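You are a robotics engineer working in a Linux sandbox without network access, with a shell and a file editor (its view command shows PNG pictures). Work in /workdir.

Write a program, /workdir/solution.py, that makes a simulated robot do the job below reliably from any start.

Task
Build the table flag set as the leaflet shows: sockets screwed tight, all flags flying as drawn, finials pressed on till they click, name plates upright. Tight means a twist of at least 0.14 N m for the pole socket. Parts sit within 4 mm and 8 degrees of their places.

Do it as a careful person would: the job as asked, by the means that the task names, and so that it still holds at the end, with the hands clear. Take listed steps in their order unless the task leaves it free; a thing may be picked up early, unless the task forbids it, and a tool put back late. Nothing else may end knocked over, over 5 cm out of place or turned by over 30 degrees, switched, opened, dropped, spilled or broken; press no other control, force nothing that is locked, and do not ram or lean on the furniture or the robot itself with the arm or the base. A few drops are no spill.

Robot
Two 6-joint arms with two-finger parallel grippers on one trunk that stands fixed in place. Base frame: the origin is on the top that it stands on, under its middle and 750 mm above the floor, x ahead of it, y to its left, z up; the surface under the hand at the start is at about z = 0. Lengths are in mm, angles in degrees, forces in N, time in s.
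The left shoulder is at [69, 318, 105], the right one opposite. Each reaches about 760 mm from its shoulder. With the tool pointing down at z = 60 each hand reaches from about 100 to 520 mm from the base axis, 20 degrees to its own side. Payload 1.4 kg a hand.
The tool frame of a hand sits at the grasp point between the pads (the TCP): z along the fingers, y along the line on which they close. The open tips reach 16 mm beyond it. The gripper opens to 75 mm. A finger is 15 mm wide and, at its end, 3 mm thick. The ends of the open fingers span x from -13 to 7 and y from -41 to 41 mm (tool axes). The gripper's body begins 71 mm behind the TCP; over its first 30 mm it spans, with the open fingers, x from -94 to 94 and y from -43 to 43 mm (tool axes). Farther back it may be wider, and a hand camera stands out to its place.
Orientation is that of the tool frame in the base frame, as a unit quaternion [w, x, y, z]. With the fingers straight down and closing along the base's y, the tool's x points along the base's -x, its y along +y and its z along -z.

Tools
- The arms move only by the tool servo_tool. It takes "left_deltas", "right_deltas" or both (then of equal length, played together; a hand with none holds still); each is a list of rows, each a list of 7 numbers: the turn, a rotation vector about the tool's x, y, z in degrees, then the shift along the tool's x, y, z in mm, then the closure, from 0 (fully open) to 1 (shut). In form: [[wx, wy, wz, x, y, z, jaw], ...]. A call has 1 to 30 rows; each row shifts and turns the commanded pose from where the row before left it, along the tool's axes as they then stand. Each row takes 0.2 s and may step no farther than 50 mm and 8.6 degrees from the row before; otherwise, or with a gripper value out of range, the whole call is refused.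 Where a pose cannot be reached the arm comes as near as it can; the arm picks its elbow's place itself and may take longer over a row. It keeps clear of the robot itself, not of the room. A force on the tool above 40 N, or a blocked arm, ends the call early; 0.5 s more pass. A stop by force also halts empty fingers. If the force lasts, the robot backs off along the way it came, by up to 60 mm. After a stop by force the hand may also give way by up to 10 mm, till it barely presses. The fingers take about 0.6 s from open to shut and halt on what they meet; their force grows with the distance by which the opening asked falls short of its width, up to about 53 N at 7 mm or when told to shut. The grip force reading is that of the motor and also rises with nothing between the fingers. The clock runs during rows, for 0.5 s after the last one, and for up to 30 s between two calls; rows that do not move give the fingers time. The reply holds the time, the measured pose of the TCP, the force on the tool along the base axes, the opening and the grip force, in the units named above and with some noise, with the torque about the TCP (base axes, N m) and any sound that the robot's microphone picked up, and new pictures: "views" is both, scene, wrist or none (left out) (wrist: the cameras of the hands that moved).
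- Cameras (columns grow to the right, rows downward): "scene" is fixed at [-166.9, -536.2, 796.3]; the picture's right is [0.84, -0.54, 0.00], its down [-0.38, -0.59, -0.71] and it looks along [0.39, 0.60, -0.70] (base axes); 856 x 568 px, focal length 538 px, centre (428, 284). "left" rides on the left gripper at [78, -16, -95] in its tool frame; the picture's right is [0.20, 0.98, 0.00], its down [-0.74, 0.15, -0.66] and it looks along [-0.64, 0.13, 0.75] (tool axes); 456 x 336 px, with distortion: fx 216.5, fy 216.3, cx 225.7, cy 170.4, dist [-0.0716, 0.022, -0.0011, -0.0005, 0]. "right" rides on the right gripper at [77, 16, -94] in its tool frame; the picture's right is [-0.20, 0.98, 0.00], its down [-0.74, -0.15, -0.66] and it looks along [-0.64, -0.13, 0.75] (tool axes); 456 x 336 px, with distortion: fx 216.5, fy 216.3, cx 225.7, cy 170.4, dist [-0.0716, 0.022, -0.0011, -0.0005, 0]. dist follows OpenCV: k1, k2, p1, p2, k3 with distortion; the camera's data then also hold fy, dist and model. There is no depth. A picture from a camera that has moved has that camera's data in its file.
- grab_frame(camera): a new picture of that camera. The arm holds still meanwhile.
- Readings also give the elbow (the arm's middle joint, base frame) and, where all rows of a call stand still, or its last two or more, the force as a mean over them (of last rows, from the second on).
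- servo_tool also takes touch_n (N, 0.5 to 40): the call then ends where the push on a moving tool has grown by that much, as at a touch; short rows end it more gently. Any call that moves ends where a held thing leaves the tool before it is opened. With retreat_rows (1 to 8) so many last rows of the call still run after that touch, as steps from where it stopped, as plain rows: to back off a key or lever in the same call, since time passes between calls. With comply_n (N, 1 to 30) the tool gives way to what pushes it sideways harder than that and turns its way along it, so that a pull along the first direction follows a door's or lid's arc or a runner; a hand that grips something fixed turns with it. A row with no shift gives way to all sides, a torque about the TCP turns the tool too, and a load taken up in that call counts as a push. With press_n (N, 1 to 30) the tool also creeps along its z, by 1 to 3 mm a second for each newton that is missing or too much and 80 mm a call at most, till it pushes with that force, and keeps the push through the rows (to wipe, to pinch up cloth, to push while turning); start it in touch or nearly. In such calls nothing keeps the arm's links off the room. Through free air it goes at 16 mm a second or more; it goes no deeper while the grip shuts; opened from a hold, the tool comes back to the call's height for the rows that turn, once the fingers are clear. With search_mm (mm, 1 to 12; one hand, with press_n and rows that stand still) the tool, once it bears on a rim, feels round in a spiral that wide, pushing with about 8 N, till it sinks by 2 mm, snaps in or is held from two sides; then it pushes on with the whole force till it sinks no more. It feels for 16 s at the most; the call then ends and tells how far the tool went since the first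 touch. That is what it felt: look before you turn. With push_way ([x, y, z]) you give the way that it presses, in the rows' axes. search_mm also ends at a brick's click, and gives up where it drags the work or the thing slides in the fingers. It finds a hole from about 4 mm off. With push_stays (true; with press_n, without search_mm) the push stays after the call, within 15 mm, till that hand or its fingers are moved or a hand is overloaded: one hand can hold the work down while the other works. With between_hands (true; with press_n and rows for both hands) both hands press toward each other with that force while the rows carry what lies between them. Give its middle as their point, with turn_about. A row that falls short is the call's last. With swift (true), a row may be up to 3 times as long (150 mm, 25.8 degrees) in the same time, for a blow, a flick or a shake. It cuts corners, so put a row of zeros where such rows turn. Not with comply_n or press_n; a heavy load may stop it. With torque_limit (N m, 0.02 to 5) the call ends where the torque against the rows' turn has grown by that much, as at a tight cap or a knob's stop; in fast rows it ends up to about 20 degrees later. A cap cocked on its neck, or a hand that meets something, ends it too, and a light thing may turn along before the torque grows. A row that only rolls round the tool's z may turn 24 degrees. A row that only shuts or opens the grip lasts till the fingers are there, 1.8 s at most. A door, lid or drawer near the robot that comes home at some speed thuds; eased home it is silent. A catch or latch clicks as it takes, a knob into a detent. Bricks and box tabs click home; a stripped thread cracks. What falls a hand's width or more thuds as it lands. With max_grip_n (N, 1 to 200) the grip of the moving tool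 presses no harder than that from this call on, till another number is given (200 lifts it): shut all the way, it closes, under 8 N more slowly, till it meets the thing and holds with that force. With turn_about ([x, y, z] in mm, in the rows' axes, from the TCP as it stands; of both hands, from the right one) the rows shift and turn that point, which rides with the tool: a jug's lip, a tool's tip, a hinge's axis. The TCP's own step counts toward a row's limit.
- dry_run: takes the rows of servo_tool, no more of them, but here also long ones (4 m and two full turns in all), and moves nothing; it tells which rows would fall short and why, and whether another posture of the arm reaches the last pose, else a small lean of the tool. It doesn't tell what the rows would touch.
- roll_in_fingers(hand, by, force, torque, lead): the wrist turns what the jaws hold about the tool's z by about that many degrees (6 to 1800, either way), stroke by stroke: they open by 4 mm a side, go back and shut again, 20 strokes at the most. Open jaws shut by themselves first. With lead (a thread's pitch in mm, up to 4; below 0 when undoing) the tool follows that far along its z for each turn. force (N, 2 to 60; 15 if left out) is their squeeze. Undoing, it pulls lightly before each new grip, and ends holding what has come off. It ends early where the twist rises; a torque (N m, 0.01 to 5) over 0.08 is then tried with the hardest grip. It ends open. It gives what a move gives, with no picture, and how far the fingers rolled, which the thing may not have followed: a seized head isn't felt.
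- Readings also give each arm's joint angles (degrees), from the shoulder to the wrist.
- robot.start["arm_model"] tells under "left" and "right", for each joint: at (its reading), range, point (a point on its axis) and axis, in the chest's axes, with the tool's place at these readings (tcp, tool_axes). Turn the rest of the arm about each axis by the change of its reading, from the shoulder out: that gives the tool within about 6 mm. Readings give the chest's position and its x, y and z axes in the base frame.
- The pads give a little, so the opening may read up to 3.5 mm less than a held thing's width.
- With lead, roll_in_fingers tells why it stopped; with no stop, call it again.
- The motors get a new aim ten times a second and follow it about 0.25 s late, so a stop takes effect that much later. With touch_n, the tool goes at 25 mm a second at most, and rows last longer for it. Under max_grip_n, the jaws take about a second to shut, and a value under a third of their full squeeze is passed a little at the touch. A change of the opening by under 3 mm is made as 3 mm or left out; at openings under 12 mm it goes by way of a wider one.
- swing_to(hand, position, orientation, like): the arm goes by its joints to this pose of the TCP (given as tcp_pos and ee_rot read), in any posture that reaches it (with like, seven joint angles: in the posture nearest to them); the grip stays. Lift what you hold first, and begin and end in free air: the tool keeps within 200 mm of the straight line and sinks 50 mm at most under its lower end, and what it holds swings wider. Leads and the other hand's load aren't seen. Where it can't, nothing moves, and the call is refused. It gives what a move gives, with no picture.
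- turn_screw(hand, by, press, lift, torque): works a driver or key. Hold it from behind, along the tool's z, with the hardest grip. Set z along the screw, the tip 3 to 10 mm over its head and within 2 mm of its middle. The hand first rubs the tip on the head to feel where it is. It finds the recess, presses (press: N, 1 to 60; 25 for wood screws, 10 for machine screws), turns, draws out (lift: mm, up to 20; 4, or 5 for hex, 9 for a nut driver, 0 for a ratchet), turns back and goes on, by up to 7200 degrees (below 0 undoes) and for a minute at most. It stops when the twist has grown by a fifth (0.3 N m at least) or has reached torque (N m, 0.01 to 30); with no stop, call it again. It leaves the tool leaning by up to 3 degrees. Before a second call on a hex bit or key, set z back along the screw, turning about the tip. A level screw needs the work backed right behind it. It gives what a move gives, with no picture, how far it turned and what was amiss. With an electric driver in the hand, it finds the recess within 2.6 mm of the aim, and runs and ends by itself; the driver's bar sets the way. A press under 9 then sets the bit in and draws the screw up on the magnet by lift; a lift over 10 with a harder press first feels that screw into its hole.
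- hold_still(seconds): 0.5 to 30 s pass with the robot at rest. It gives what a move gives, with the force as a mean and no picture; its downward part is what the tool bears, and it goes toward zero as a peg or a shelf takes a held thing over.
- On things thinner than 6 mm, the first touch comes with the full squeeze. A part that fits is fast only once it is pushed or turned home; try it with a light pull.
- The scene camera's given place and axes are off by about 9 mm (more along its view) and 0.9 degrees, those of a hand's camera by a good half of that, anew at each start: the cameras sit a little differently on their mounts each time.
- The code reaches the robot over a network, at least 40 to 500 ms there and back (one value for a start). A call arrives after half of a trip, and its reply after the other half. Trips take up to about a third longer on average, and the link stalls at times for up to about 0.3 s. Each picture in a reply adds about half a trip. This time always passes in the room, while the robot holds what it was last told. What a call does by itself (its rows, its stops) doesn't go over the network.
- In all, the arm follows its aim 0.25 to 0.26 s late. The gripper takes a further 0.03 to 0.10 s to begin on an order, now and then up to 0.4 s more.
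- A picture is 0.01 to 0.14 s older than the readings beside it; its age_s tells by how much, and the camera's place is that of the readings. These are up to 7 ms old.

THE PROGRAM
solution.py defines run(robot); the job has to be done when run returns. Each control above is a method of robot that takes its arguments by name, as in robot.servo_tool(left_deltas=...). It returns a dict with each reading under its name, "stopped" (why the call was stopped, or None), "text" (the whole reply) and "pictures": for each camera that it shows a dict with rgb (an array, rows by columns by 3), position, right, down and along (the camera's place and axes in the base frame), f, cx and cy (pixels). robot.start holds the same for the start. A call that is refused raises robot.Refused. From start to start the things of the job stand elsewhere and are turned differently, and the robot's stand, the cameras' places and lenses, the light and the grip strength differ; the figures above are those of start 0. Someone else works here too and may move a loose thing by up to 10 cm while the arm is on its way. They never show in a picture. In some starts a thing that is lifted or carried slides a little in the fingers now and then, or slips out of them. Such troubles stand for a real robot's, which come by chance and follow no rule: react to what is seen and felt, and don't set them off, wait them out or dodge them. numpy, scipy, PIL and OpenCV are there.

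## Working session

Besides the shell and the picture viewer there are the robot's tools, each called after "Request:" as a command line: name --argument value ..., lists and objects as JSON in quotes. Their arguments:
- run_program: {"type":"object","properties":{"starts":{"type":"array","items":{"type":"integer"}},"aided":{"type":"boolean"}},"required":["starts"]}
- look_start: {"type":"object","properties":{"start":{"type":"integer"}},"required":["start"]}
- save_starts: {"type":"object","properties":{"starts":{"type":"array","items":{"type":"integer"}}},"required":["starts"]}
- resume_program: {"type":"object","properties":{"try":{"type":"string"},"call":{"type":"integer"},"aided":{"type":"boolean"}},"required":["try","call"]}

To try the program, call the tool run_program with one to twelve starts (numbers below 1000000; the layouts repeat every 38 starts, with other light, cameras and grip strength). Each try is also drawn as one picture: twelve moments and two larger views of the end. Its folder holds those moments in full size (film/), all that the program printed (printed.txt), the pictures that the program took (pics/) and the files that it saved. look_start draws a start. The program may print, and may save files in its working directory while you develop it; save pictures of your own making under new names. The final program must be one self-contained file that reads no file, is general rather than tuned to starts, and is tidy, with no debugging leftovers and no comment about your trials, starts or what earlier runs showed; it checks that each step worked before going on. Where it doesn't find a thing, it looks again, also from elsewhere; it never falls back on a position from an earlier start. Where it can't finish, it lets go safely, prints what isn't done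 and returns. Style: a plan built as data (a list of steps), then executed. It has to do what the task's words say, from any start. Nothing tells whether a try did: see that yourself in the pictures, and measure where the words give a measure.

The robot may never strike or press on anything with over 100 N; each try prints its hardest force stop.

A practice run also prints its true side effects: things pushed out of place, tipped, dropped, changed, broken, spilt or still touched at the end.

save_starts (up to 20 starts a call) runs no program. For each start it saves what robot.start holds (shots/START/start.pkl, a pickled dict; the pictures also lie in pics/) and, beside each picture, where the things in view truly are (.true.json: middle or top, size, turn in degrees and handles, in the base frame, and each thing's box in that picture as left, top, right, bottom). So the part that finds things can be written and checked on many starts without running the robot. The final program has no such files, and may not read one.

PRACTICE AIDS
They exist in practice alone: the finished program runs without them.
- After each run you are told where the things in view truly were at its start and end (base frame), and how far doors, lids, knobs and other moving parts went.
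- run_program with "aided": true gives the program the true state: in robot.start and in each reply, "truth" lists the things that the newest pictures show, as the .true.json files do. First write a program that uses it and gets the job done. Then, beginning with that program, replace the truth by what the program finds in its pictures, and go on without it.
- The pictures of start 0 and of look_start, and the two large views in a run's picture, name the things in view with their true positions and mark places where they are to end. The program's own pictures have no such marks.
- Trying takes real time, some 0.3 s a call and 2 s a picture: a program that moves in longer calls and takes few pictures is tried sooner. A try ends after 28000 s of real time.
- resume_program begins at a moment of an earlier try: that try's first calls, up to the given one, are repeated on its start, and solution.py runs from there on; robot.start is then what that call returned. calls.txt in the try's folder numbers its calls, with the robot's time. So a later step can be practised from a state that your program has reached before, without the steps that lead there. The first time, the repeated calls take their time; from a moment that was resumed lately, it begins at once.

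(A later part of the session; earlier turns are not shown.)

```bash
cd /workdir && cat src/r_plates.py src/q_finials.py
```

```text
# ---------------------------------------------------------------- name plates

PLATE_GRIPS = Grips(PLATES[0], 3.8, 18, 45, lambda x, height, tilt, depth: (x / 25) ** 2 + (tilt / 50) ** 2,
                    (-28, -14, 0, 14, 28), [27], (0, 180), np.arange(-80, 81, 10), [8])
EDGE_GRIPS = Grips(PLATES[0], 34.2, 48, 30, lambda x, height, tilt, depth: np.where(height * tilt > 0, 8, np.inf) + ((abs(height) - 28) / 8) ** 2 + abs(abs(tilt) - 90) / 7 + (depth - 13.6) / 2,
                   [0], both_ways((21, 27, 33)), (0, 180), both_ways(range(76, 105, 7)), (13.6, 14.4, 15.2), shift(z=17.1) @ turn(X, 90) @ turn(Y, 90), press=2.5)
PLATE_SEATED = 22.0
PLATE_END = 45.0
DIP, PROUD = 7.0, 5.3  # degrees: a plate's first corner goes ahead; its other corner rests on the slot's end
LETTERING = 20.2  # the height of its middle line
TIPS_HEIGHT = SLOT_TOP + 10  # where the fingertips are on a plate that stands in its slot
SLIDING = ((0.8, 1, DIP), (1.5, 1, DIP))  # newtons down, share of the push toward the slot's end, dip and yaw
LEVELLING = ((2.5, 0.6, 4), (3, 0.6, 1), (4, 0.4, -1, 2), (4, 0.3, -1, -2), (7, 0, 0))


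def plate_errand(cell, plate, k):
    back, half_turn = grid((0, 2, 4), (0, 180))
    goals = seat(cell, SLOTS[k], SLOT_TOP) @ turn(X, back) @ shift(z=PLATE_SEATED - SLOT_TOP) @ turn(Z, half_turn)

    def move(arm, grips, grasps, costs):
        if grips is EDGE_GRIPS:
            return any_grip(arm, grips, grasps, costs)
        return cheapest_move(cell, arm, plate, grips, grasps, costs, goals, (back / 6) ** 2, LIFT)

    return Errand(plate, (PLATE_GRIPS, EDGE_GRIPS), LIFT, move, [(plate.kind.rests[0], [0])])


def fetch_plate(cell, k):
    """Gets a name plate into a fit grip. One that lies flat is lifted by its edges, and the other hand takes it by its faces."""
    plate = cell.all(PLATES[k])[0]
    errand = plate_errand(cell, plate, k)
    if not next_move(cell, errand, plate, 0):
        fly_flag(cell, 2 * k, 15, 50)  # its cloth may be in the hand's way; the last step swings it home
    move = fetch(cell, plate.kind, plate_errand, k)
    if move.grips is PLATE_GRIPS:
        return move
    meet(cell, move.arm, Errand(plate, [PLATE_GRIPS], 0, lambda *option: errand.move(*option) or any_grip(*option[:3], option[3] + 10)))
    hand_over(cell, move.arm)
    return fetch_plate(cell, k)


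def dipped(level, end, along, dip, yaw=0):
    """A plate's level pose, shifted toward one of its ends (1 or -1) and turned round its corner there."""
    return level @ shift(end * (PLATE_END + along)) @ turn(Z, yaw) @ turn(Y, end * dip) @ shift(-end * PLATE_END)


def level_plate(arm, level, end, force):
    """Slides the dipped corner of the held plate against the slot's end and lets the other one down; tells whether the hand got down."""
    def corner():
        return carry(inverse(level) @ arm.held.pose, [(end * PLATE_END, 0, 0)])[0]

    level = level @ shift(y=corner()[Y])
    push(arm, 0, dipped(level, end, 0, DIP) @ arm.grasp)
    print("    slid", force, corner())
    for stage in SLIDING + LEVELLING:
        down, share, *angles = stage
        if stage in SLIDING + LEVELLING[:1]:
            reached = end * corner()[X] - PLATE_END
        load = share * force * end * level[:3, X] - down * UP
        push(arm, length(load), dipped(level, end, reached, *angles) @ arm.grasp, unit(load), max_grip_n=20)
        print("    pushed to", stage, corner() - (end * PLATE_END, 0, 0), offset(level, arm.held.pose)[3:], arm.width)
    proud = (arm.tool - level @ arm.grasp)[Z, 3]
    push(arm, 0)
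    return proud < 3


def lettering(plate, view):
    """How the lettering of a plate runs in a view: its dip toward the plate's x, how much too high it seems, and how clear it is."""
    x, z = np.meshgrid(np.arange(-42, 42.1, 0.5), np.arange(8, 38.1, 0.5))
    face = np.copysign(2, carry(inverse(plate.pose), [view.camera[:3, 3]])[0, Y])
    pixels = view.pixels(carry(plate.pose, np.dstack([x, np.full_like(x, face), z]).reshape(-1, 3))).reshape(*x.shape, 2)
    light = np.float32(np.log(sample(view.rgb, pixels).mean(-1) + 10))
    ink = cv2.morphologyEx(light, cv2.MORPH_BLACKHAT, np.ones((1, 9))).clip(0, 0.4) * (cv2.erode(sample(view.open, pixels), np.ones((5, 9))) > 250)
    dips, heights = grid(np.arange(-9, 9.1, 0.5), np.arange(15, 29.1, 0.25))
    scores = np.array([(np.interp(np.abs(z - height + np.radians(dip) * x), (3, 7.5, 10, 12), (1, -1, -1, 0)) * ink).mean() for dip, height in zip(dips, heights)])
    return dips[scores.argmax()], heights[scores.argmax()] - LETTERING, 100 * scores.max()


def plate_stance(cell, plate):
    """Reads a plate in its slot from the side. Gives the end that is lower and the sense of its lean (1, -1 or 0 each), or None if it isn't there."""
    point, views, readings = plate.middle(), [], np.zeros((0, 3))
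    for _ in range(4):
        views.append(cell.look_at(point, 180, skip=[plate], apart_from=views, along=plate.pose[:3, Y], elevation=33))
        base = sight_stand(cell, cell.base, views[-1:], point)
        view = views[-1].moved(cell.base.pose @ inverse(base.pose), 0.4) if base.support > 0.6 else views[-1]
        eye, (dip, rise, clearness) = unit(view.camera[:3, 3] - point) @ plate.pose[:3, :3], lettering(plate, view)
        aside = -rise * eye[Y] / max(eye[Z], 0.55 * abs(eye[Y])) * (base.support > 0.6)
        print("    lettering", dip, rise, clearness, "aside", aside, "way", eye, view is views[-1])
        if clearness > 0.6:
            readings = np.vstack([readings, (clearness, dip, aside)])
        if readings[:, 0].sum() > 1.6:
            dip, aside = np.average(readings[:, 1:], 0, readings[:, 0])
            return (np.sign(dip), 0) if abs(dip) > 3.2 else (0, -np.sign(aside) * (abs(aside) > 2.3))
    return None


def stand_plate(cell, k):
    """Stands a name plate in its slot, one corner first. If it then isn't level and upright, it is taken again and set right."""
    if (PLATES[k], k) in cell.mounted:
        return check_seat(cell, PLATES[k], k)
    move = fetch_plate(cell, k)
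    arm, plate, level = move.arm, move.arm.held, inverse(cell.base.pose) @ move.goal
    end = np.sign((arm.grasp @ arm.build.camera)[X, 3])
    move.goal = dipped(move.goal, end, -8, DIP)
    Insertion(cell, move, cell.base, SLOT_TOP - PLATE_SEATED, (5, 1.3), 6).run()
    let_go_at = 0.35 * np.degrees(level[Z, Y])  # the hand leans away from the flags, but a plate that is left so may tip
    for count in range(4):
        got_down = any(level_plate(arm, cell.base.pose @ level, end, force) for force in (1.6 + 0.3 * count, 2.6))
        seated = arm.tool
        push(arm, 0, plate.pose @ turn(X, let_go_at - np.degrees(plate.pose[Z, Y])) @ arm.grasp)
        let_go(arm)
        plate.pose, cell.mounted[plate.kind, k] = seat(cell, SLOTS[k], PLATE_SEATED) @ turn(Z, 180 * (level[X, X] < 0)), plate
        arm.glide(seated @ shift(z=-APPROACH), 8)
        sight_base(cell, [arm.look()], plate.middle())
        seated, stance = inverse(cell.base.pose) @ seated, plate_stance(cell, plate)
        if stance is None and (got_down or count):
            return check_seat(cell, plate.kind, k)
        lower_end, leaning = stance or (end, 0)
        if not lower_end and (not leaning or count > 1):
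            return
        del cell.mounted[plate.kind, k]
        tips = moved_balls(seated, SHUT_FINGERS)
        seated = shift(z=TIPS_HEIGHT + 4 * abs(lower_end) - (tips[:, Z] - tips[:, 3]).min()) @ seated
        cell.go(arm, arm.postures(cell.base.pose @ seated @ shift(z=-APPROACH)), 26)
        sight_base(cell, [arm.look()], plate.middle())
        plate.pose = dipped(cell.base.pose @ level, lower_end, 0, PROUD)
        take_hold(arm, plate, Move(0, arm, PLATE_GRIPS, inverse(plate.pose) @ cell.base.pose @ seated, plate.pose))
        let_go_at, end = let_go_at - 2 * leaning, lower_end or end
    raise Trouble(f"the {plate.kind.name} doesn't go down into its slot")


# ---------------------------------------------------------------- finials

FINIAL_GRIPS = Grips(FINIAL, 15.2, 27, 25, lambda x, height, tilt, depth: ((height - 10) / 4) ** 2 + (tilt / 60) ** 2 + ((depth - 7) / 7) ** 2,
                     [0], (7, 9.5, 12), ROUND, np.arange(-135, 136, 7.5), (3, 6, 9.5, 11, 12.5))
FINIAL_END_GRIPS = Grips(FINIAL, 27.5, 40, 10, lambda x, height, tilt, depth: 2 + ((depth - 6) / 7) ** 2,
                         [0], [0], (0, 180), np.arange(-180, 180, 7.5), (6, 9.5, 12), shift(z=13.75) @ turn(X, 90))
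FINIAL_RESTS = ((FINIAL.rests[0], (0, 8, -8, 15, -15)), (FINIAL.rests[1], LYING_LEANS))
FINIAL_SEATED = POLE_TOP - 9
PRESSES = (9, 15, 20, 24, 27, 30, 33)


def lowest_tip(grasps, width):
    """How low the fingers reach beside the part that they hold, in its frame."""
    tips = moved_balls(grasps, gripper_balls(1, width)[:2 * len(FINGER_BALLS)])
    return np.where(length(tips[..., :2]) < width / 2 + 4, tips[..., 2] - tips[..., 3], 99).min(-1)


def leaning_top(cell, k):
    """Where a pole's top is to be expected: the weight of the cloth tips it a little in its socket."""
    return seat(cell, STUDS[k], POLE_TOP) @ shift(x=3.5)


def finial_errand(cell, finial, k):
    goals = all_round(leaning_top(cell, k) @ shift(z=FINIAL_SEATED - POLE_TOP))

    def move(arm, grips, grasps, costs):
        fit = (lean(grasps) > 97) & (lowest_tip(grasps, grips.width) > (-4.8 if arm.held is finial else -2))
        return cheapest_move(cell, arm, finial, grips, grasps[fit], costs[fit], goals, 0, LIFT, force=27)

    return Errand(finial, (FINIAL_GRIPS,), LOW_LIFT, move, FINIAL_RESTS)


def press_finial(cell, k):
    """Puts a finial on a pole and presses ever harder till it is heard to click. If it doesn't, a pole that has lain is to be turned over."""
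    if (FINIAL, k) in cell.mounted:
        return
    move = fetch(cell, FINIAL, finial_errand, k)
    arm, finial = move.arm, move.arm.held
    arm.heard = ""
    Insertion(cell, move, Thing(CLAD_TOP, leaning_top(cell, k)), POLE_TOP - FINIAL_SEATED, (1.2, 1.2), 8).run()
    arm.set_opening(0, max_grip_n=200)
    entered = arm.tool[:3, 3]
    for force in PRESSES:
        if "snap" in arm.heard or length(arm.tool[:3, 3] - entered) > 16:
            break
        push(arm, force)
        print("    press", force, arm.tool[:3, 3] - entered, arm.force, arm.width, arm.heard)
    push(arm, 0)
    if "snap" not in arm.heard:
        if cell.mounted[POLE, k].has_lain:
            pole, _ = cell.mounted.pop((POLE, k)), cell.mounted.pop((FLAGS[k], k))
            pole.pose = pole.pose @ END_FOR_END
        arm.glide(shift(z=20) @ arm.tool, 4)
        raise Trouble("the finial doesn't click")
    arm.settle(arm.solve(pose(arm.tool[:3, :3], entered - 2.5 * UP)))
    let_go(arm)
    finial.pose, cell.mounted[FINIAL, k] = leaning_top(cell, k) @ shift(z=FINIAL_SEATED - POLE_TOP), finial
    withdraw(arm)
```

```bash
cd /workdir && for s in 88 93 69; do echo "== $s"; grep -B22 "finial: the finial doesn't" runs/044_start$s/out.txt | grep -E "move:|peck|press|top seen|in hand|finial:|side view" | sed 's/  */ /g' | cut -c1-150 | tail -16; done
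```

```text
== 88
 move: left cost 4.6 w 15.2 grasp at [-10.5 0. 16.35] tilt 52 goal [388.93 -22.88 185.63] lean 0
 in hand: width 15.5 support 0.83 n 65 [ 0.2 -0.02 -0.4 0.3 0.94 -0.04] [0.78 0.16 0.12 0.51 1.4 0.99]
 move: left cost 1.5 w 15.2 grasp at [-10.65 0.03 16.84] tilt 53 goal [388.93 -22.88 185.63] lean 0
 in hand: width 15.5 support 0.87 n 67 [-1.72 -0.2 -0.5 0.17 0. -0.04] [0.75 0.16 0.11 0.51 1.49 0.98]
 side view 0.86 n 122 [ 1.15 -0.4 -1.72] way [-0.71 -0.55 0.44]
 in hand: width 15.5 support 0.90 n 123 [ 0.63 0.12 -0.04 -0.28 0.17 0.09] [0.38 0.12 0.09 0.48 0.82 0.99]
 top seen 0.71 n 214 [ 1.71 2.27 -4.43] [0.11 0.37 0.13] from foot [ 2.37 0.78 -6.01]
 peck [0. 0.] above [0.1 0.44 2.31] reached [ 0.37 0.08 -6.09] [ 0.37 0.08 -6.09] [ 5.2 -2.2 4.2]
 press 9 [-0.45 0.99 -2.59] [ 1.4 -0.8 9. ] 15.4 
 press 15 [-1.5 2.09 -4.82] [-0.5 0.4 13.5] 15.4 
 press 20 [-2.26 1.89 -7.38] [-0.9 0.1 17.9] 15.4 
 press 24 [ -3.82 2.17 -13.28] [-1.7 1.1 19.7] 15.4 
 press 27 [ -2.66 2.17 -14.62] [-3.5 0.6 22.3] 15.4 
 press 30 [ -2.61 2.13 -15.14] [-1.2 0.7 26.4] 15.4 
 press 33 [ -3.07 1.88 -16.02] [-2.3 0.1 29.4] 15.4 
press on the Germany finial: the finial doesn't click
== 93
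 move: left cost 4.0 w 15.2 grasp at [-11.31 0. 14.92] tilt 60 goal [424.23 48.25 185.72] lean 0
 in hand: width 15.4 support 0.87 n 80 [ 0.27 0.06 0.27 -1.16 1. 0.01] [0.77 0.17 0.11 0.48 0.58 0.99]
 move: left cost 1.0 w 15.2 grasp at [-10.4 -0.09 13.89] tilt 61 goal [424.23 48.25 185.72] lean 0
 in hand: width 15.4 support 0.79 n 75 [ 0.21 -0.18 0.59 1.49 -5.34 0.02] [0.98 0.25 0.15 0.58 0.61 0.99]
 side view 0.64 n 148 [-0.55 2.93 -2.22] way [ 0.41 -0.9 -0.15]
 in hand: width 15.4 support 0.84 n 131 [-2.17 -0.38 0.32 0.02 2.88 -0.14] [0.41 0.18 0.09 0.54 0.55 0.98]
 top seen 0.78 n 218 [-1.18 1.13 -0.68] [0.31 0.17 0.08] from foot [ 0.16 1.09 -4.08]
 peck [0. 0.] above [0.47 0.21 2.72] reached [-0.46 0.84 -5.87] [-0.46 0.84 -5.87] [ 3.9 -6.6 4.4]
 press 9 [-0.99 -1.42 -3.86] [ 1.3 -0.5 8.7] 15.0 
 press 15 [-2.62 -0.78 -7.02] [-0.7 0.3 14.7] 15.0 
 press 20 [-2.9 -0.76 -9.02] [-1.5 1.4 17.9] 15.0 
 press 24 [ -3.43 -1.01 -13.65] [ 0.1 -1.1 23.1] 15.0 
 press 27 [ -3.57 -1.49 -16.44] [-1.3 2. 24.5] 15.0 
press on the China finial: the finial doesn't click
== 69
 side view 0.72 n 105 [-2. -0.8 -2.09] way [-0.75 -0.67 0. ]
 in hand: width 15.2 support 0.74 n 129 [ 0.02 -0.04 0.15 -0.26 -0.29 -0.03] [0.14 0.15 0.34 0.57 0.59 0.93]
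 top seen 0.74 n 220 [ -1.8 1.49 -11.74] [0.24 0.28 0.3 ] from foot [ -1.74 1.27 -15.28]
 in hand: width 15.2 support 0.71 n 64 [-0.16 0.01 -0.34 -0.55 0.42 0.09] [0.35 0.19 0.84 0.71 1.14 0.94]
 side view 0.76 n 140 [-0.58 -2.75 0.65] way [ 0.07 -0.96 0.25]
 side view 0.61 n 152 [-3.02 -2.28 -1.87] way [-0.6 -0.76 -0.26]
 in hand: width 15.2 support 0.69 n 164 [ 0.08 -0.02 0.05 -0.07 0.67 0.01] [0.13 0.15 0.27 0.66 0.59 0.93]
 top seen 0.69 n 194 [ 2.14 0.26 -6.26] [0.23 0.29 0.31] from foot [ 1.61 -0.23 -12.57]
 in hand: width 15.2 support 0.73 n 67 [ 0.05 0.07 0.35 0.27 -1.45 -0.02] [0.34 0.19 0.84 0.68 1.15 0.94]
 side view 0.67 n 149 [-1.03 -6.59 0.34] way [-0.13 -0.99 0.08]
 side view 0.79 n 126 [-0.48 -1.73 0.67] way [ 0.25 -0.89 0.37]
 in hand: width 15.2 support 0.71 n 170 [ 0. -0.01 -0.05 0.16 0.17 0.04] [0.12 0.15 0.27 0.63 0.58 0.93]
 top seen 0.62 n 222 [-1.15 1.81 3.98] [0.18 0.26 0.3 ] from foot [-2.88 2.48 -8.51]
 peck [0. 0.] above [0.56 1.1 7.49] reached [2.74 3.68 7.6 ] [2.55 4.72 7.22] [ 0.3 -2. 6.1]
 peck [-0.25 -0.5 ] above [ 0.3 -0.16 6.93] reached [1.54 3.66 7.41] [1.02 4.66 7.3 ] [-0.3 -2.2 6.8]
press on the Germany finial: the finial doesn't find its seat
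```

```bash
cd /workdir && for s in 86 88; do echo "== $s"; grep -B8 -A3 "get square" runs/044_start$s/out.txt | sed 's/  */ /g' | cut -c1-150 | tail -14; done; echo 93; grep -B6 -A3 "out of its reach" runs/044_start93/out.txt | sed 's/  */ /g' | cut -c1-150
```

```text
== 86
== ck 63 clock 133 cpu 43 next 0 screw the China socket tight
## screw the China socket tight 0
 socket scores 0.77 0.94 (known 0.77 0.94), 1.6 mm from where it was, lean 90
 move: left cost 4.6 w 17.3 grasp at [-9.01 2.42 38.37] tilt 52 goal [153.54 55.79 22.13] lean 0
 confirmed 0.54 0.91 [-0.66 0.15 -0.25 0.19 0.16 -0.03]
 line up 0.4 5.235632622283403 [ 2. -0.66 2. -2. 0.26 2. ] 135
 pick miss [ -5.04 -10.47 11.83 -0.33 0.14 0.05]
TROUBLE at call 78 []
screw the China socket tight: the hand doesn't get square to the socket
== ck 79 clock 204 cpu 52 next 0 screw the office socket tight
## screw the office socket tight 0
 held up left [ 3.41 0.85 3.11 -3.49 0.13 3.78] [ 0.3 -1.2 2.2] 162
== 88
 finial scores 0.67 0.79 (known 0.61 0.64), 3.9 mm from where it was, lean 84
 pole board seen 0.81 0.96 [ 0.11 -0.76 0.32] [0.27 0.14 0.04]
 move: left cost 6.6 w 15.2 grasp at [-11.09 0. 12.04] tilt 82 goal [388.93 -22.88 185.63] lean 0
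 confirmed 0.65 0.76 [-0.09 0.05 -0.23 -0.91 -1.05 -0.05]
 pole board seen 0.76 0.99 [-0.04 1.36 -0.04] [0.05 0. 0.19]
 line up 0.4 3.0660554786712813 [ 0.37 0.05 0.95 -1.38 -0.52 0.37] 228
 pick miss [ 0.19 -4.28 8.89 -0.65 -0.17 -0.22]
TROUBLE at call 883 []
press on the Germany finial: the hand doesn't get square to the finial
== ck 884 clock 2493 cpu 188 next 0 press on the China finial
## press on the China finial 1
 finial scores 0.67 0.81 (known 0.67 0.81), 1.2 mm from where it was, lean 82
93
 in hand: width 13.7 support 0.88 n 131 [-1. -0.07 -0.44 -0.02 -0.47 0.25] [0.42 0.16 0.14 0.31 0.18 0.14]
== ck 519 clock 1630 cpu 100 next 0 fly the Germany flag
## fly the Germany flag 1
 move: left cost 2.8 w 14.6 grasp at [-4.89 -2.11 39.59] tilt 50 goal [217.98 38.88 119.62] lean 0
 flag yaw 50.00000000000001 14.6 28
TROUBLE at call 521 []
fly the Germany flag: the right arm was stopped: the pose is out of its reach
 in hand: width 13.7 support 0.89 n 131 [-0.28 -0.02 0.01 -0.04 0.01 0. ] [0.41 0.16 0.14 0.31 0.18 0.14]
the German flag has slid in the fingers (0.49)
 in hand: width 13.7 support 0.83 n 132 [ 1.56 0.15 -0.14 -0.07 5.16 0.27] [0.49 0.16 0.16 0.31 0.19 0.14]
```

```bash
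cd /workdir && cat > x9.py <<'EOF'
# tangle layouts: truth is logged during the tug; some stop after the untangling
N=int(os.getcwd().split('start')[-1]) if 'start' in os.getcwd() else 0
def _looking_hold(self,seconds):
    r=Logged.__getattr__(self,'hold_still')(seconds=seconds)
    cell=CELL[0]; _looking_hold.n+=1
    if _looking_hold.n%3==1:
        for a in cell.arms: a.take_readings(r)
        cell.arms[0].look(); r=self.last
    return r
_looking_hold.n=0
Logged.hold_still=_looking_hold
if N % 38 in (18,22,36):
    CAP_CLOCK=5500
    if N>80: LAST_STAGE=2; CAP_TROUBLES=4; CAP_CLOCK=2000
EOF
python build.py dev.py x3.py x9.py && python -c "import solution" && rm -rf src_045 && cp -r src src_046
```

```text
(no output)
```

Request:
run_program --starts '[56,60,74,94,98,112,69,96,101,102,103,104]' --aided true

```text
start 56: the program ran to its end; ended at 1095 s after 508 calls; force stops 0; side effects: none; picture: runs/046_start56/film.png
truly, at the start (base frame, mm): flag set base middle [318.0, 9.0, 17.0], turned -168.0 degrees; flag pole middle [288.0, 365.0, 87.0], turned -90.0 degrees; chinese table flag middle [472.0, -322.0, 13.0], turned -127.0 degrees; flag pole middle [348.0, 365.0, 87.0], turned -90.0 degrees; office flag middle [308.0, -306.0, 16.0], turned -179.0 degrees; flag pole middle [408.0, 365.0, 87.0], turned -90.0 degrees; german table flag middle [348.0, -252.0, 37.0], turned -89.0 degrees; china name plate middle [348.0, -385.0, 25.0], turned 0.0 degrees; germany name plate middle [348.0, -350.0, 25.0], turned 0.0 degrees; pole socket middle [218.0, 254.0, 12.0], turned 126.0 degrees; finial middle [304.0, 331.0, 16.0], turned 129.0 degrees; pole socket middle [437.0, 140.0, 14.0], turned 64.0 degrees; finial middle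 [350.0, 195.0, 16.0], turned 178.0 degrees; pole socket middle [351.0, 251.0, 22.0], turned -177.0 degrees; finial middle [269.0, 194.0, 16.0], turned 56.0 degrees; pole board middle [348.0, 295.0, 18.0], turned -90.0 degrees
truly, at the end (base frame, mm): flag set base middle [318.0, 9.0, 17.0], turned -168.0 degrees; flag pole middle [288.0, 365.0, 87.0], turned -90.0 degrees; chinese table flag middle [472.0, -322.0, 13.0], turned -127.0 degrees; flag pole middle [348.0, 365.0, 87.0], turned -90.0 degrees; office flag middle [467.0, -75.0, 26.0], turned 40.0 degrees; flag pole middle [408.0, 365.0, 87.0], turned -90.0 degrees; german table flag middle [397.0, -52.0, 40.0], turned -56.0 degrees; china name plate middle [348.0, -385.0, 25.0], turned 0.0 degrees; germany name plate middle [348.0, -350.0, 25.0], turned 0.0 degrees; pole socket middle [218.0, 254.0, 12.0], turned 126.0 degrees; finial middle [304.0, 331.0, 16.0], turned 129.0 degrees; pole socket middle [437.0, 140.0, 14.0], turned 64.0 degrees; pole socket middle [351.0, 251.0, 22.0], turned -177.0 degrees; finial middle [269.0, 194.0, 16.0], turned 56.0 degrees; flag board middle [348.0, -295.0, 21.0], turned -90.0 degrees; pole board middle [348.0, 295.0, 18.0], turned -90.0 degrees
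16 left; 6 troubles

start 60: the program ran to its end; ended at 3916 s after 1617 calls; force stops 0; side effects: none; picture: runs/046_start60/film.png
truly, at the start (base frame, mm): flag set base middle [275.0, 2.0, 17.0], turned -136.0 degrees; flag pole middle [288.0, 365.0, 87.0], turned -90.0 degrees; chinese table flag middle [437.0, -245.0, 16.0], turned -107.0 degrees; flag pole middle [348.0, 365.0, 87.0], turned -90.0 degrees; office flag middle [288.0, -252.0, 37.0], turned -90.0 degrees; flag pole middle [408.0, 365.0, 87.0], turned -90.0 degrees; german table flag middle [387.0, -253.0, 14.0], turned 141.0 degrees; china name plate middle [348.0, -385.0, 25.0], turned 0.0 degrees; germany name plate middle [348.0, -350.0, 25.0], turned 0.0 degrees; pole socket middle [236.0, 302.0, 16.0], turned -163.0 degrees; finial middle [254.0, 348.0, 16.0], turned -108.0 degrees; pole socket middle [254.0, 423.0, 12.0], turned 47.0 degrees; finial middle [379.0, 237.0, 16.0], turned -16.0 degrees; pole socket middle [459.0, 181.0, 14.0], turned -82.0 degrees; finial middle [218.0, 201.0, 8.0], turned -155.0 degrees; pole board middle [348.0, 295.0, 18.0], turned -90.0 degrees
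truly, at the end (base frame, mm): flag set base middle [275.0, 2.0, 17.0], turned -136.0 degrees; flag pole middle [382.0, 81.0, 115.0], turned 85.0 degrees; chinese table flag middle [351.0, 52.0, 146.0], turned -137.0 degrees; flag pole middle [307.0, 8.0, 115.0], turned -146.0 degrees; office flag middle [277.0, -23.0, 146.0], turned -134.0 degrees; german table flag middle [204.0, -98.0, 146.0], turned -133.0 degrees; china name plate middle [322.0, 89.0, 39.0], turned 45.0 degrees; germany name plate middle [175.0, -54.0, 39.0], turned 44.0 degrees; pole socket middle [309.0, 10.0, 41.0], turned 97.0 degrees; finial middle [305.0, 5.0, 199.0], turned -164.0 degrees; finial middle [380.0, 78.0, 199.0], turned -150.0 degrees; pole socket middle [384.0, 83.0, 41.0], turned -83.0 degrees; finial middle [231.0, -69.0, 199.0], turned -91.0 degrees; flag board middle [347.0, -295.0, 21.0], turned -90.0 degrees; pole board middle [347.0, 296.0, 18.0], turned -90.0 degrees; yellow t-shirt middle [484.0, 554.0, 50.0], its own corners (two of the hem, then the upper outer ends) [[526.0, 649.0, 6.0], [508.0, 620.0, 6.0], [445.0, 651.0, 34.0], [458.0, 649.0, 8.0]], the middle of its top edge [462.0, 496.0, 84.0], 12% lying open
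0 left; 5 troubles

start 74: the program ran to its end; ended at 4190 s after 1814 calls; force stops 0; side effects: none; picture: runs/046_start74/film.png
truly, at the start (base frame, mm): flag set base middle [259.0, 25.0, 17.0], turned -10.0 degrees; flag pole middle [238.0, 365.0, 87.0], turned -90.0 degrees; chinese table flag middle [352.0, -257.0, 16.0], turned 139.0 degrees; flag pole middle [298.0, 365.0, 87.0], turned -90.0 degrees; office flag middle [277.0, -309.0, 15.0], turned -8.0 degrees; flag pole middle [358.0, 365.0, 87.0], turned -90.0 degrees; german table flag middle [279.0, -267.0, 16.0], turned 164.0 degrees; china name plate middle [283.0, -385.0, 25.0], turned -8.0 degrees; germany name plate middle [288.0, -350.0, 25.0], turned -8.0 degrees; pole socket middle [379.0, 233.0, 20.0], turned 132.0 degrees; finial middle [258.0, 333.0, 16.0], turned 179.0 degrees; pole socket middle [191.0, 415.0, 12.0], turned 94.0 degrees; finial middle [206.0, 206.0, 16.0], turned 119.0 degrees; pole socket middle [406.0, 353.0, 16.0], turned -12.0 degrees; finial middle [179.0, 325.0, 8.0], turned 175.0 degrees; pole board middle [298.0, 295.0, 18.0], turned -90.0 degrees
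truly, at the end (base frame, mm): flag set base middle [259.0, 26.0, 17.0], turned -10.0 degrees; flag pole middle [339.0, 30.0, 115.0], turned 87.0 degrees; chinese table flag middle [174.0, 58.0, 146.0], turned -10.0 degrees; flag pole middle [132.0, 66.0, 115.0], turned 94.0 degrees; office flag middle [277.0, 39.0, 146.0], turned -11.0 degrees; flag pole middle [235.0, 47.0, 115.0], turned 75.0 degrees; german table flag middle [381.0, 25.0, 146.0], turned -7.0 degrees; china name plate middle [161.0, 12.0, 39.0], turned 170.0 degrees; germany name plate middle [362.0, -22.0, 39.0], turned -10.0 degrees; pole socket middle [129.0, 66.0, 41.0], turned 59.0 degrees; finial middle [135.0, 65.0, 199.0], turned 152.0 degrees; pole socket middle [336.0, 31.0, 41.0], turned -142.0 degrees; finial middle [238.0, 46.0, 199.0], turned -174.0 degrees; pole socket middle [233.0, 48.0, 41.0], turned -31.0 degrees; finial middle [342.0, 29.0, 199.0], turned 20.0 degrees; pole board middle [297.0, 295.0, 18.0], turned -90.0 degrees
0 left; 1 troubles

start 94: the program ran to its end; ended at 1673 s after 636 calls; force stops 0; side effects: none; picture: runs/046_start94/film.png
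truly, at the start (base frame, mm): flag set base middle [318.0, 9.0, 17.0], turned -168.0 degrees; flag pole middle [288.0, 365.0, 87.0], turned -90.0 degrees; chinese table flag middle [472.0, -322.0, 13.0], turned -127.0 degrees; flag pole middle [348.0, 365.0, 87.0], turned -90.0 degrees; office flag middle [308.0, -306.0, 16.0], turned -179.0 degrees; flag pole middle [408.0, 365.0, 87.0], turned -90.0 degrees; german table flag middle [348.0, -252.0, 37.0], turned -89.0 degrees; china name plate middle [348.0, -385.0, 25.0], turned 0.0 degrees; germany name plate middle [348.0, -350.0, 25.0], turned 0.0 degrees; pole socket middle [218.0, 254.0, 12.0], turned 126.0 degrees; finial middle [304.0, 331.0, 16.0], turned 129.0 degrees; pole socket middle [437.0, 140.0, 14.0], turned 64.0 degrees; finial middle [350.0, 195.0, 16.0], turned 178.0 degrees; pole socket middle [351.0, 251.0, 22.0], turned -177.0 degrees; finial middle [269.0, 194.0, 16.0], turned 56.0 degrees; pole board middle [348.0, 295.0, 18.0], turned -90.0 degrees
truly, at the end (base frame, mm): flag set base middle [318.0, 9.0, 17.0], turned -168.0 degrees; flag pole middle [288.0, 365.0, 87.0], turned -90.0 degrees; chinese table flag middle [472.0, -322.0, 13.0], turned -127.0 degrees; flag pole middle [348.0, 365.0, 87.0], turned -90.0 degrees; office flag middle [161.0, 195.0, 49.0], turned 134.0 degrees; flag pole middle [408.0, 365.0, 87.0], turned -90.0 degrees; german table flag middle [185.0, 136.0, 8.0], turned 131.0 degrees; china name plate middle [348.0, -385.0, 25.0], turned 0.0 degrees; germany name plate middle [348.0, -350.0, 25.0], turned 0.0 degrees; pole socket middle [218.0, 254.0, 12.0], turned 126.0 degrees; finial middle [304.0, 331.0, 16.0], turned 129.0 degrees; pole socket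 middle [437.0, 140.0, 14.0], turned 63.0 degrees; finial middle [350.0, 195.0, 16.0], turned 178.0 degrees; pole socket middle [351.0, 251.0, 22.0], turned -177.0 degrees; finial middle [269.0, 194.0, 16.0], turned 56.0 degrees; pole board middle [348.0, 295.0, 18.0], turned -90.0 degrees
1 left; 4 troubles

start 98: the program ran to its end; ended at 358 s after 167 calls; force stops 0; side effects: none; picture: runs/046_start98/film.png
truly, at the start (base frame, mm): flag set base middle [275.0, 2.0, 17.0], turned -136.0 degrees; flag pole middle [288.0, 365.0, 87.0], turned -90.0 degrees; chinese table flag middle [437.0, -245.0, 16.0], turned -107.0 degrees; flag pole middle [348.0, 365.0, 87.0], turned -90.0 degrees; office flag middle [288.0, -252.0, 37.0], turned -90.0 degrees; flag pole middle [408.0, 365.0, 87.0], turned -90.0 degrees; german table flag middle [387.0, -253.0, 14.0], turned 141.0 degrees; china name plate middle [348.0, -385.0, 25.0], turned 0.0 degrees; germany name plate middle [348.0, -350.0, 25.0], turned 0.0 degrees; pole socket middle [236.0, 302.0, 16.0], turned -163.0 degrees; finial middle [254.0, 348.0, 16.0], turned -108.0 degrees; pole socket middle [254.0, 423.0, 12.0], turned 47.0 degrees; finial middle [379.0, 237.0, 16.0], turned -16.0 degrees; pole socket middle [459.0, 181.0, 14.0], turned -82.0 degrees; pole board middle [348.0, 295.0, 18.0], turned -90.0 degrees; flag board middle [348.0, -295.0, 21.0], turned -90.0 degrees
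truly, at the end (base frame, mm): flag set base middle [275.0, 2.0, 17.0], turned -136.0 degrees; flag pole middle [288.0, 365.0, 87.0], turned -90.0 degrees; chinese table flag middle [518.0, -191.0, 23.0], turned -129.0 degrees; flag pole middle [348.0, 365.0, 87.0], turned -90.0 degrees; office flag middle [288.0, -252.0, 37.0], turned -90.0 degrees; flag pole middle [408.0, 365.0, 87.0], turned -90.0 degrees; german table flag middle [469.0, -179.0, 13.0], turned 118.0 degrees; china name plate middle [348.0, -385.0, 25.0], turned 0.0 degrees; germany name plate middle [348.0, -350.0, 25.0], turned 0.0 degrees; pole socket middle [236.0, 302.0, 16.0], turned -163.0 degrees; finial middle [254.0, 348.0, 16.0], turned -108.0 degrees; pole socket middle [254.0, 423.0, 12.0], turned 47.0 degrees; finial middle [379.0, 237.0, 16.0], turned -16.0 degrees; pole socket middle [459.0, 181.0, 14.0], turned -82.0 degrees; finial middle [218.0, 201.0, 8.0], turned -155.0 degrees; yellow plug middle [504.0, -175.0, 12.0], turned 167.0 degrees
1 left; 4 troubles

start 112: the program ran to its end; ended at 1423 s after 459 calls; force stops 0; side effects: none; picture: runs/046_start112/film.png
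truly, at the start (base frame, mm): flag set base middle [259.0, 25.0, 17.0], turned -10.0 degrees; flag pole middle [238.0, 365.0, 87.0], turned -90.0 degrees; chinese table flag middle [352.0, -257.0, 16.0], turned 139.0 degrees; flag pole middle [298.0, 365.0, 87.0], turned -90.0 degrees; office flag middle [277.0, -309.0, 15.0], turned -8.0 degrees; flag pole middle [358.0, 365.0, 87.0], turned -90.0 degrees; german table flag middle [279.0, -267.0, 16.0], turned 164.0 degrees; china name plate middle [283.0, -385.0, 25.0], turned -8.0 degrees; germany name plate middle [288.0, -350.0, 25.0], turned -8.0 degrees; pole socket middle [379.0, 233.0, 20.0], turned 132.0 degrees; finial middle [258.0, 333.0, 16.0], turned 179.0 degrees; pole socket middle [191.0, 415.0, 12.0], turned 94.0 degrees; finial middle [206.0, 206.0, 16.0], turned 119.0 degrees; pole socket middle [406.0, 353.0, 16.0], turned -12.0 degrees; finial middle [179.0, 325.0, 8.0], turned 175.0 degrees; pole board middle [298.0, 295.0, 18.0], turned -90.0 degrees
truly, at the end (base frame, mm): flag set base middle [259.0, 25.0, 17.0], turned -10.0 degrees; flag pole middle [238.0, 365.0, 87.0], turned -90.0 degrees; chinese table flag middle [251.0, -95.0, 29.0], turned 76.0 degrees; flag pole middle [298.0, 365.0, 87.0], turned -90.0 degrees; office flag middle [351.0, -113.0, 29.0], turned 76.0 degrees; flag pole middle [358.0, 365.0, 87.0], turned -90.0 degrees; german table flag middle [132.0, -100.0, 29.0], turned 1.0 degrees; china name plate middle [284.0, -385.0, 25.0], turned -8.0 degrees; germany name plate middle [288.0, -350.0, 25.0], turned -8.0 degrees; pole socket middle [379.0, 233.0, 20.0], turned 132.0 degrees; finial middle [258.0, 333.0, 16.0], turned 179.0 degrees; pole socket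 middle [191.0, 415.0, 12.0], turned 94.0 degrees; finial middle [206.0, 206.0, 16.0], turned 119.0 degrees; pole socket middle [406.0, 353.0, 16.0], turned -12.0 degrees; finial middle [179.0, 325.0, 8.0], turned 175.0 degrees; flag board middle [296.0, -296.0, 21.0], turned -98.0 degrees
0 left; 1 troubles

start 69: the program ran to its end; ended at 3494 s after 1557 calls; force stops 0; side effects: none; picture: runs/046_start69/film.png
truly, at the start (base frame, mm): flag set base middle [318.0, 0.0, 17.0], turned -90.0 degrees; flag pole middle [292.0, 371.0, 87.0], turned -90.0 degrees; chinese table flag middle [433.0, -375.0, 10.0], turned 76.0 degrees; flag pole middle [352.0, 371.0, 87.0], turned -90.0 degrees; office flag middle [246.0, -259.0, 9.0], turned -41.0 degrees; flag pole middle [412.0, 371.0, 87.0], turned -90.0 degrees; german table flag middle [343.0, -253.0, 37.0], turned -92.0 degrees; china name plate middle [340.0, -386.0, 25.0], turned -2.0 degrees; germany name plate middle [341.0, -351.0, 25.0], turned -2.0 degrees; pole socket middle [311.0, 301.0, 20.0], turned -6.0 degrees; finial middle [448.0, 345.0, 16.0], turned -32.0 degrees; pole socket middle [324.0, 224.0, 20.0], turned -32.0 degrees; finial middle [405.0, 272.0, 16.0], turned 65.0 degrees; pole socket middle [190.0, 386.0, 12.0], turned -24.0 degrees; finial middle [473.0, 417.0, 8.0], turned -85.0 degrees; flag board middle [342.0, -296.0, 21.0], turned -92.0 degrees
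truly, at the end (base frame, mm): flag set base middle [318.0, 0.0, 17.0], turned -90.0 degrees; flag pole middle [335.0, 132.0, 115.0], turned -1.0 degrees; chinese table flag middle [338.0, 90.0, 146.0], turned -86.0 degrees; flag pole middle [336.0, -77.0, 115.0], turned -161.0 degrees; office flag middle [335.0, -15.0, 146.0], turned -91.0 degrees; flag pole middle [336.0, 27.0, 115.0], turned -155.0 degrees; german table flag middle [334.0, -120.0, 146.0], turned -92.0 degrees; china name plate middle [287.0, 95.0, 39.0], turned 90.0 degrees; germany name plate middle [288.0, -111.0, 39.0], turned 90.0 degrees; pole socket middle [335.0, 135.0, 41.0], turned 143.0 degrees; finial middle [336.0, 129.0, 199.0], turned 121.0 degrees; pole socket middle [336.0, -75.0, 41.0], turned -112.0 degrees; finial middle [336.0, 24.0, 199.0], turned -151.0 degrees; pole socket middle [336.0, 30.0, 41.0], turned 38.0 degrees; pole board middle [350.0, 301.0, 18.0], turned -89.0 degrees; flag board middle [342.0, -296.0, 21.0], turned -91.0 degrees
0 left; 4 troubles

start 96: the program ran to its end; ended at 2504 s after 1193 calls; force stops 0; side effects: none; picture: runs/046_start96/film.png
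truly, at the start (base frame, mm): flag set base middle [319.0, 53.0, 17.0], turned 149.0 degrees; flag pole middle [288.0, 415.0, 87.0], turned -90.0 degrees; chinese table flag middle [238.0, -210.0, 12.0], turned 111.0 degrees; flag pole middle [348.0, 415.0, 87.0], turned -90.0 degrees; office flag middle [324.0, -404.0, 8.0], turned 111.0 degrees; flag pole middle [408.0, 415.0, 87.0], turned -90.0 degrees; german table flag middle [420.0, -225.0, 12.0], turned -67.0 degrees; china name plate middle [342.0, -330.0, 25.0], turned 3.0 degrees; germany name plate middle [340.0, -295.0, 25.0], turned 3.0 degrees; pole socket middle [430.0, 383.0, 20.0], turned 98.0 degrees; finial middle [232.0, 387.0, 8.0], turned -131.0 degrees; pole socket middle [383.0, 272.0, 22.0], turned 158.0 degrees; finial middle [483.0, 333.0, 8.0], turned -20.0 degrees; pole socket middle [465.0, 222.0, 12.0], turned -29.0 degrees; finial middle [376.0, 347.0, 16.0], turned -167.0 degrees; flag board middle [337.0, -240.0, 21.0], turned -87.0 degrees
truly, at the end (base frame, mm): flag set base middle [318.0, 52.0, 17.0], turned 148.0 degrees; flag pole middle [421.0, -33.0, 115.0], turned 90.0 degrees; chinese table flag middle [385.0, -10.0, 146.0], turned 149.0 degrees; flag pole middle [332.0, 22.0, 115.0], turned 91.0 degrees; office flag middle [295.0, 44.0, 146.0], turned 150.0 degrees; flag pole middle [242.0, 75.0, 115.0], turned 77.0 degrees; german table flag middle [206.0, 99.0, 146.0], turned 146.0 degrees; china name plate middle [414.0, 28.0, 39.0], turned -32.0 degrees; germany name plate middle [239.0, 134.0, 39.0], turned -32.0 degrees; pole socket middle [244.0, 75.0, 41.0], turned 95.0 degrees; finial middle [238.0, 75.0, 199.0], turned 179.0 degrees; pole socket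 middle [423.0, -34.0, 41.0], turned -4.0 degrees; finial middle [419.0, -30.0, 199.0], turned 44.0 degrees; pole socket middle [334.0, 20.0, 41.0], turned 144.0 degrees; finial middle [329.0, 24.0, 199.0], turned 163.0 degrees; pole board middle [347.0, 345.0, 18.0], turned -90.0 degrees
0 left; 1 troubles

start 101: the program ran to its end; ended at 2831 s after 1324 calls; force stops 0; side effects: none; picture: runs/046_start101/film.png
truly, at the start (base frame, mm): flag set base middle [250.0, 120.0, 17.0], turned -155.0 degrees; flag pole middle [238.0, 465.0, 87.0], turned -90.0 degrees; chinese table flag middle [206.0, -112.0, 37.0], turned 147.0 degrees; flag pole middle [298.0, 465.0, 87.0], turned -90.0 degrees; office flag middle [330.0, -300.0, 29.0], turned 3.0 degrees; flag pole middle [358.0, 465.0, 87.0], turned -90.0 degrees; german table flag middle [221.0, -184.0, 12.0], turned -59.0 degrees; china name plate middle [292.0, -272.0, 25.0], turned 8.0 degrees; germany name plate middle [287.0, -238.0, 25.0], turned 8.0 degrees; pole socket middle [341.0, 502.0, 21.0], turned -4.0 degrees; finial middle [244.0, 519.0, 8.0], turned 90.0 degrees; pole socket middle [185.0, 514.0, 14.0], turned 135.0 degrees; finial middle [245.0, 306.0, 17.0], turned 87.0 degrees; pole socket middle [431.0, 321.0, 12.0], turned -3.0 degrees; finial middle [353.0, 262.0, 9.0], turned -37.0 degrees; yellow lead middle [453.0, -285.0, 7.0]
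truly, at the end (base frame, mm): flag set base middle [249.0, 120.0, 17.0], turned -155.0 degrees; flag pole middle [378.0, 158.0, 115.0], turned -137.0 degrees; chinese table flag middle [340.0, 139.0, 146.0], turned -155.0 degrees; flag pole middle [282.0, 116.0, 115.0], turned 70.0 degrees; office flag middle [243.0, 97.0, 146.0], turned -153.0 degrees; china name plate middle [324.0, 187.0, 39.0], turned 25.0 degrees; germany name plate middle [136.0, 102.0, 39.0], turned 25.0 degrees; pole socket middle [284.0, 116.0, 41.0], turned -70.0 degrees; finial middle [376.0, 155.0, 199.0], turned 141.0 degrees; pole socket middle [380.0, 160.0, 41.0], turned -43.0 degrees; finial middle [279.0, 116.0, 199.0], turned -118.0 degrees; pole board middle [298.0, 395.0, 18.0], turned -90.0 degrees; yellow plug middle [453.0, -495.0, 11.0], turned 178.0 degrees; blue plug middle [487.0, -525.0, 11.0], turned 178.0 degrees; yellow lead middle [453.0, -285.0, 7.0]; yellow t-shirt middle [434.0, 654.0, 50.0], its own corners (two of the hem, then the upper outer ends) [[476.0, 749.0, 6.0], [458.0, 720.0, 6.0], [395.0, 751.0, 34.0], [408.0, 749.0, 8.0]], the middle of its top edge [412.0, 596.0, 84.0], 12% lying open
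0 left; 2 troubles

start 102: the program ran to its end; ended at 3518 s after 1508 calls; force stops 0; side effects: none; picture: runs/046_start102/film.png
truly, at the start (base frame, mm): flag set base middle [299.0, 36.0, 17.0], turned -175.0 degrees; flag pole middle [288.0, 415.0, 87.0], turned -90.0 degrees; chinese table flag middle [231.0, -155.0, 9.0], turned -162.0 degrees; flag pole middle [348.0, 415.0, 87.0], turned -90.0 degrees; office flag middle [287.0, -227.0, 12.0], turned -148.0 degrees; flag pole middle [408.0, 415.0, 87.0], turned -90.0 degrees; german table flag middle [348.0, -202.0, 37.0], turned -90.0 degrees; china name plate middle [348.0, -335.0, 25.0], turned 0.0 degrees; germany name plate middle [348.0, -300.0, 25.0], turned 0.0 degrees; pole socket middle [403.0, 322.0, 20.0], turned -150.0 degrees; finial middle [273.0, 266.0, 16.0], turned 140.0 degrees; pole socket middle [363.0, 362.0, 20.0], turned 79.0 degrees; finial middle [352.0, 469.0, 8.0], turned 102.0 degrees; pole socket middle [341.0, 258.0, 20.0], turned 159.0 degrees; finial middle [501.0, 351.0, 8.0], turned -170.0 degrees; flag board middle [348.0, -245.0, 21.0], turned -90.0 degrees
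truly, at the end (base frame, mm): flag set base middle [298.0, 37.0, 17.0], turned -175.0 degrees; flag pole middle [432.0, 31.0, 115.0], turned -158.0 degrees; chinese table flag middle [389.0, 25.0, 146.0], turned -172.0 degrees; flag pole middle [327.0, 21.0, 115.0], turned 79.0 degrees; office flag middle [284.0, 18.0, 146.0], turned -176.0 degrees; china name plate middle [390.0, 76.0, 39.0], turned 5.0 degrees; pole socket middle [434.0, 31.0, 41.0], turned 107.0 degrees; finial middle [428.0, 30.0, 199.0], turned -143.0 degrees; pole socket middle [225.0, 12.0, 41.0], turned 119.0 degrees; finial middle [219.0, 9.0, 199.0], turned -86.0 degrees; pole socket middle [330.0, 22.0, 41.0], turned -34.0 degrees; finial middle [324.0, 20.0, 199.0], turned 97.0 degrees; pole board middle [344.0, 345.0, 18.0], turned -89.0 degrees; flag board middle [348.0, -245.0, 21.0], turned -90.0 degrees; yellow lead middle [503.0, -335.0, 7.0]; yellow t-shirt middle [484.0, 604.0, 50.0], its own corners (two of the hem, then the upper outer ends) [[526.0, 699.0, 6.0], [508.0, 670.0, 6.0], [445.0, 701.0, 34.0], [458.0, 699.0, 8.0]], the middle of its top edge [462.0, 546.0, 84.0], 12% lying open
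0 left; 5 troubles

start 103: the program ran to its end; ended at 2347 s after 1118 calls; force stops 0; side effects: none; picture: runs/046_start103/film.png
truly, at the start (base frame, mm): flag set base middle [321.0, 54.0, 17.0], turned -164.0 degrees; flag pole middle [295.0, 365.0, 87.0], turned -98.0 degrees; chinese table flag middle [378.0, -152.0, 8.0], turned -87.0 degrees; flag pole middle [355.0, 356.0, 87.0], turned -98.0 degrees; office flag middle [419.0, -311.0, 12.0], turned -72.0 degrees; flag pole middle [414.0, 347.0, 87.0], turned -98.0 degrees; german table flag middle [348.0, -252.0, 37.0], turned -90.0 degrees; china name plate middle [348.0, -385.0, 25.0], turned 0.0 degrees; germany name plate middle [348.0, -350.0, 25.0], turned 0.0 degrees; pole socket middle [413.0, 272.0, 20.0], turned 30.0 degrees; finial middle [273.0, 266.0, 16.0], turned 98.0 degrees; pole socket middle [459.0, 218.0, 12.0], turned 11.0 degrees; finial middle [257.0, 329.0, 16.0], turned 65.0 degrees; pole socket middle [308.0, 324.0, 22.0], turned -4.0 degrees; finial middle [271.0, 188.0, 16.0], turned -12.0 degrees; flag board middle [348.0, -295.0, 21.0], turned -90.0 degrees
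truly, at the end (base frame, mm): flag set base middle [320.0, 54.0, 17.0], turned -164.0 degrees; flag pole middle [453.0, 72.0, 115.0], turned -149.0 degrees; chinese table flag middle [412.0, 59.0, 146.0], turned -162.0 degrees; office flag middle [310.0, 32.0, 146.0], turned -162.0 degrees; flag pole middle [351.0, 44.0, 115.0], turned 84.0 degrees; german table flag middle [209.0, 5.0, 146.0], turned -164.0 degrees; china name plate middle [403.0, 108.0, 39.0], turned 16.0 degrees; finial middle [449.0, 71.0, 199.0], turned -164.0 degrees; pole socket middle [354.0, 45.0, 41.0], turned 9.0 degrees; finial middle [348.0, 44.0, 199.0], turned 76.0 degrees; pole socket middle [455.0, 73.0, 41.0], turned -166.0 degrees; finial middle [247.0, 16.0, 199.0], turned 151.0 degrees; flag board middle [348.0, -295.0, 21.0], turned -90.0 degrees; pole board middle [344.0, 287.0, 18.0], turned -98.0 degrees; yellow t-shirt middle [484.0, 554.0, 50.0], its own corners (two of the hem, then the upper outer ends) [[526.0, 649.0, 6.0], [508.0, 620.0, 6.0], [445.0, 651.0, 34.0], [458.0, 649.0, 8.0]], the middle of its top edge [462.0, 496.0, 84.0], 12% lying open; yellow lead middle [503.0, -385.0, 7.0]
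0 left; 0 troubles

start 104: the program ran to its end; ended at 2737 s after 1249 calls; force stops 0; side effects: none; picture: runs/046_start104/film.png
truly, at the start (base frame, mm): flag set base middle [318.0, 0.0, 17.0], turned -90.0 degrees; flag pole middle [288.0, 365.0, 87.0], turned -90.0 degrees; chinese table flag middle [411.0, -174.0, 10.0], turned 28.0 degrees; flag pole middle [348.0, 365.0, 87.0], turned -90.0 degrees; office flag middle [269.0, -229.0, 37.0], turned -87.0 degrees; flag pole middle [408.0, 365.0, 87.0], turned -90.0 degrees; german table flag middle [349.0, -252.0, 37.0], turned -91.0 degrees; china name plate middle [348.0, -385.0, 25.0], turned -1.0 degrees; germany name plate middle [348.0, -350.0, 25.0], turned 0.0 degrees; pole socket middle [226.0, 218.0, 12.0], turned -139.0 degrees; finial middle [268.0, 323.0, 16.0], turned 129.0 degrees; pole socket middle [247.0, 416.0, 16.0], turned 139.0 degrees; finial middle [309.0, 293.0, 16.0], turned 151.0 degrees; pole socket middle [395.0, 325.0, 22.0], turned 67.0 degrees; finial middle [472.0, 245.0, 8.0], turned 132.0 degrees; flag board middle [349.0, -296.0, 21.0], turned -91.0 degrees
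truly, at the end (base frame, mm): flag set base middle [318.0, 0.0, 17.0], turned -90.0 degrees; flag pole middle [335.0, 28.0, 115.0], turned -19.0 degrees; chinese table flag middle [335.0, 90.0, 146.0], turned -91.0 degrees; flag pole middle [335.0, -77.0, 115.0], turned 62.0 degrees; office flag middle [337.0, -15.0, 146.0], turned -87.0 degrees; flag pole middle [336.0, 133.0, 115.0], turned -127.0 degrees; german table flag middle [333.0, -120.0, 146.0], turned -93.0 degrees; china name plate middle [288.0, 95.0, 39.0], turned 89.0 degrees; germany name plate middle [288.0, -109.0, 39.0], turned 89.0 degrees; pole socket middle [336.0, -75.0, 41.0], turned 21.0 degrees; finial middle [336.0, 129.0, 199.0], turned 121.0 degrees; pole socket middle [336.0, 30.0, 41.0], turned -52.0 degrees; finial middle [334.0, 24.0, 199.0], turned 75.0 degrees; pole socket middle [336.0, 135.0, 41.0], turned 12.0 degrees; finial middle [335.0, -81.0, 199.0], turned 105.0 degrees; pole board middle [347.0, 295.0, 18.0], turned -90.0 degrees
0 left; 1 troubles
```

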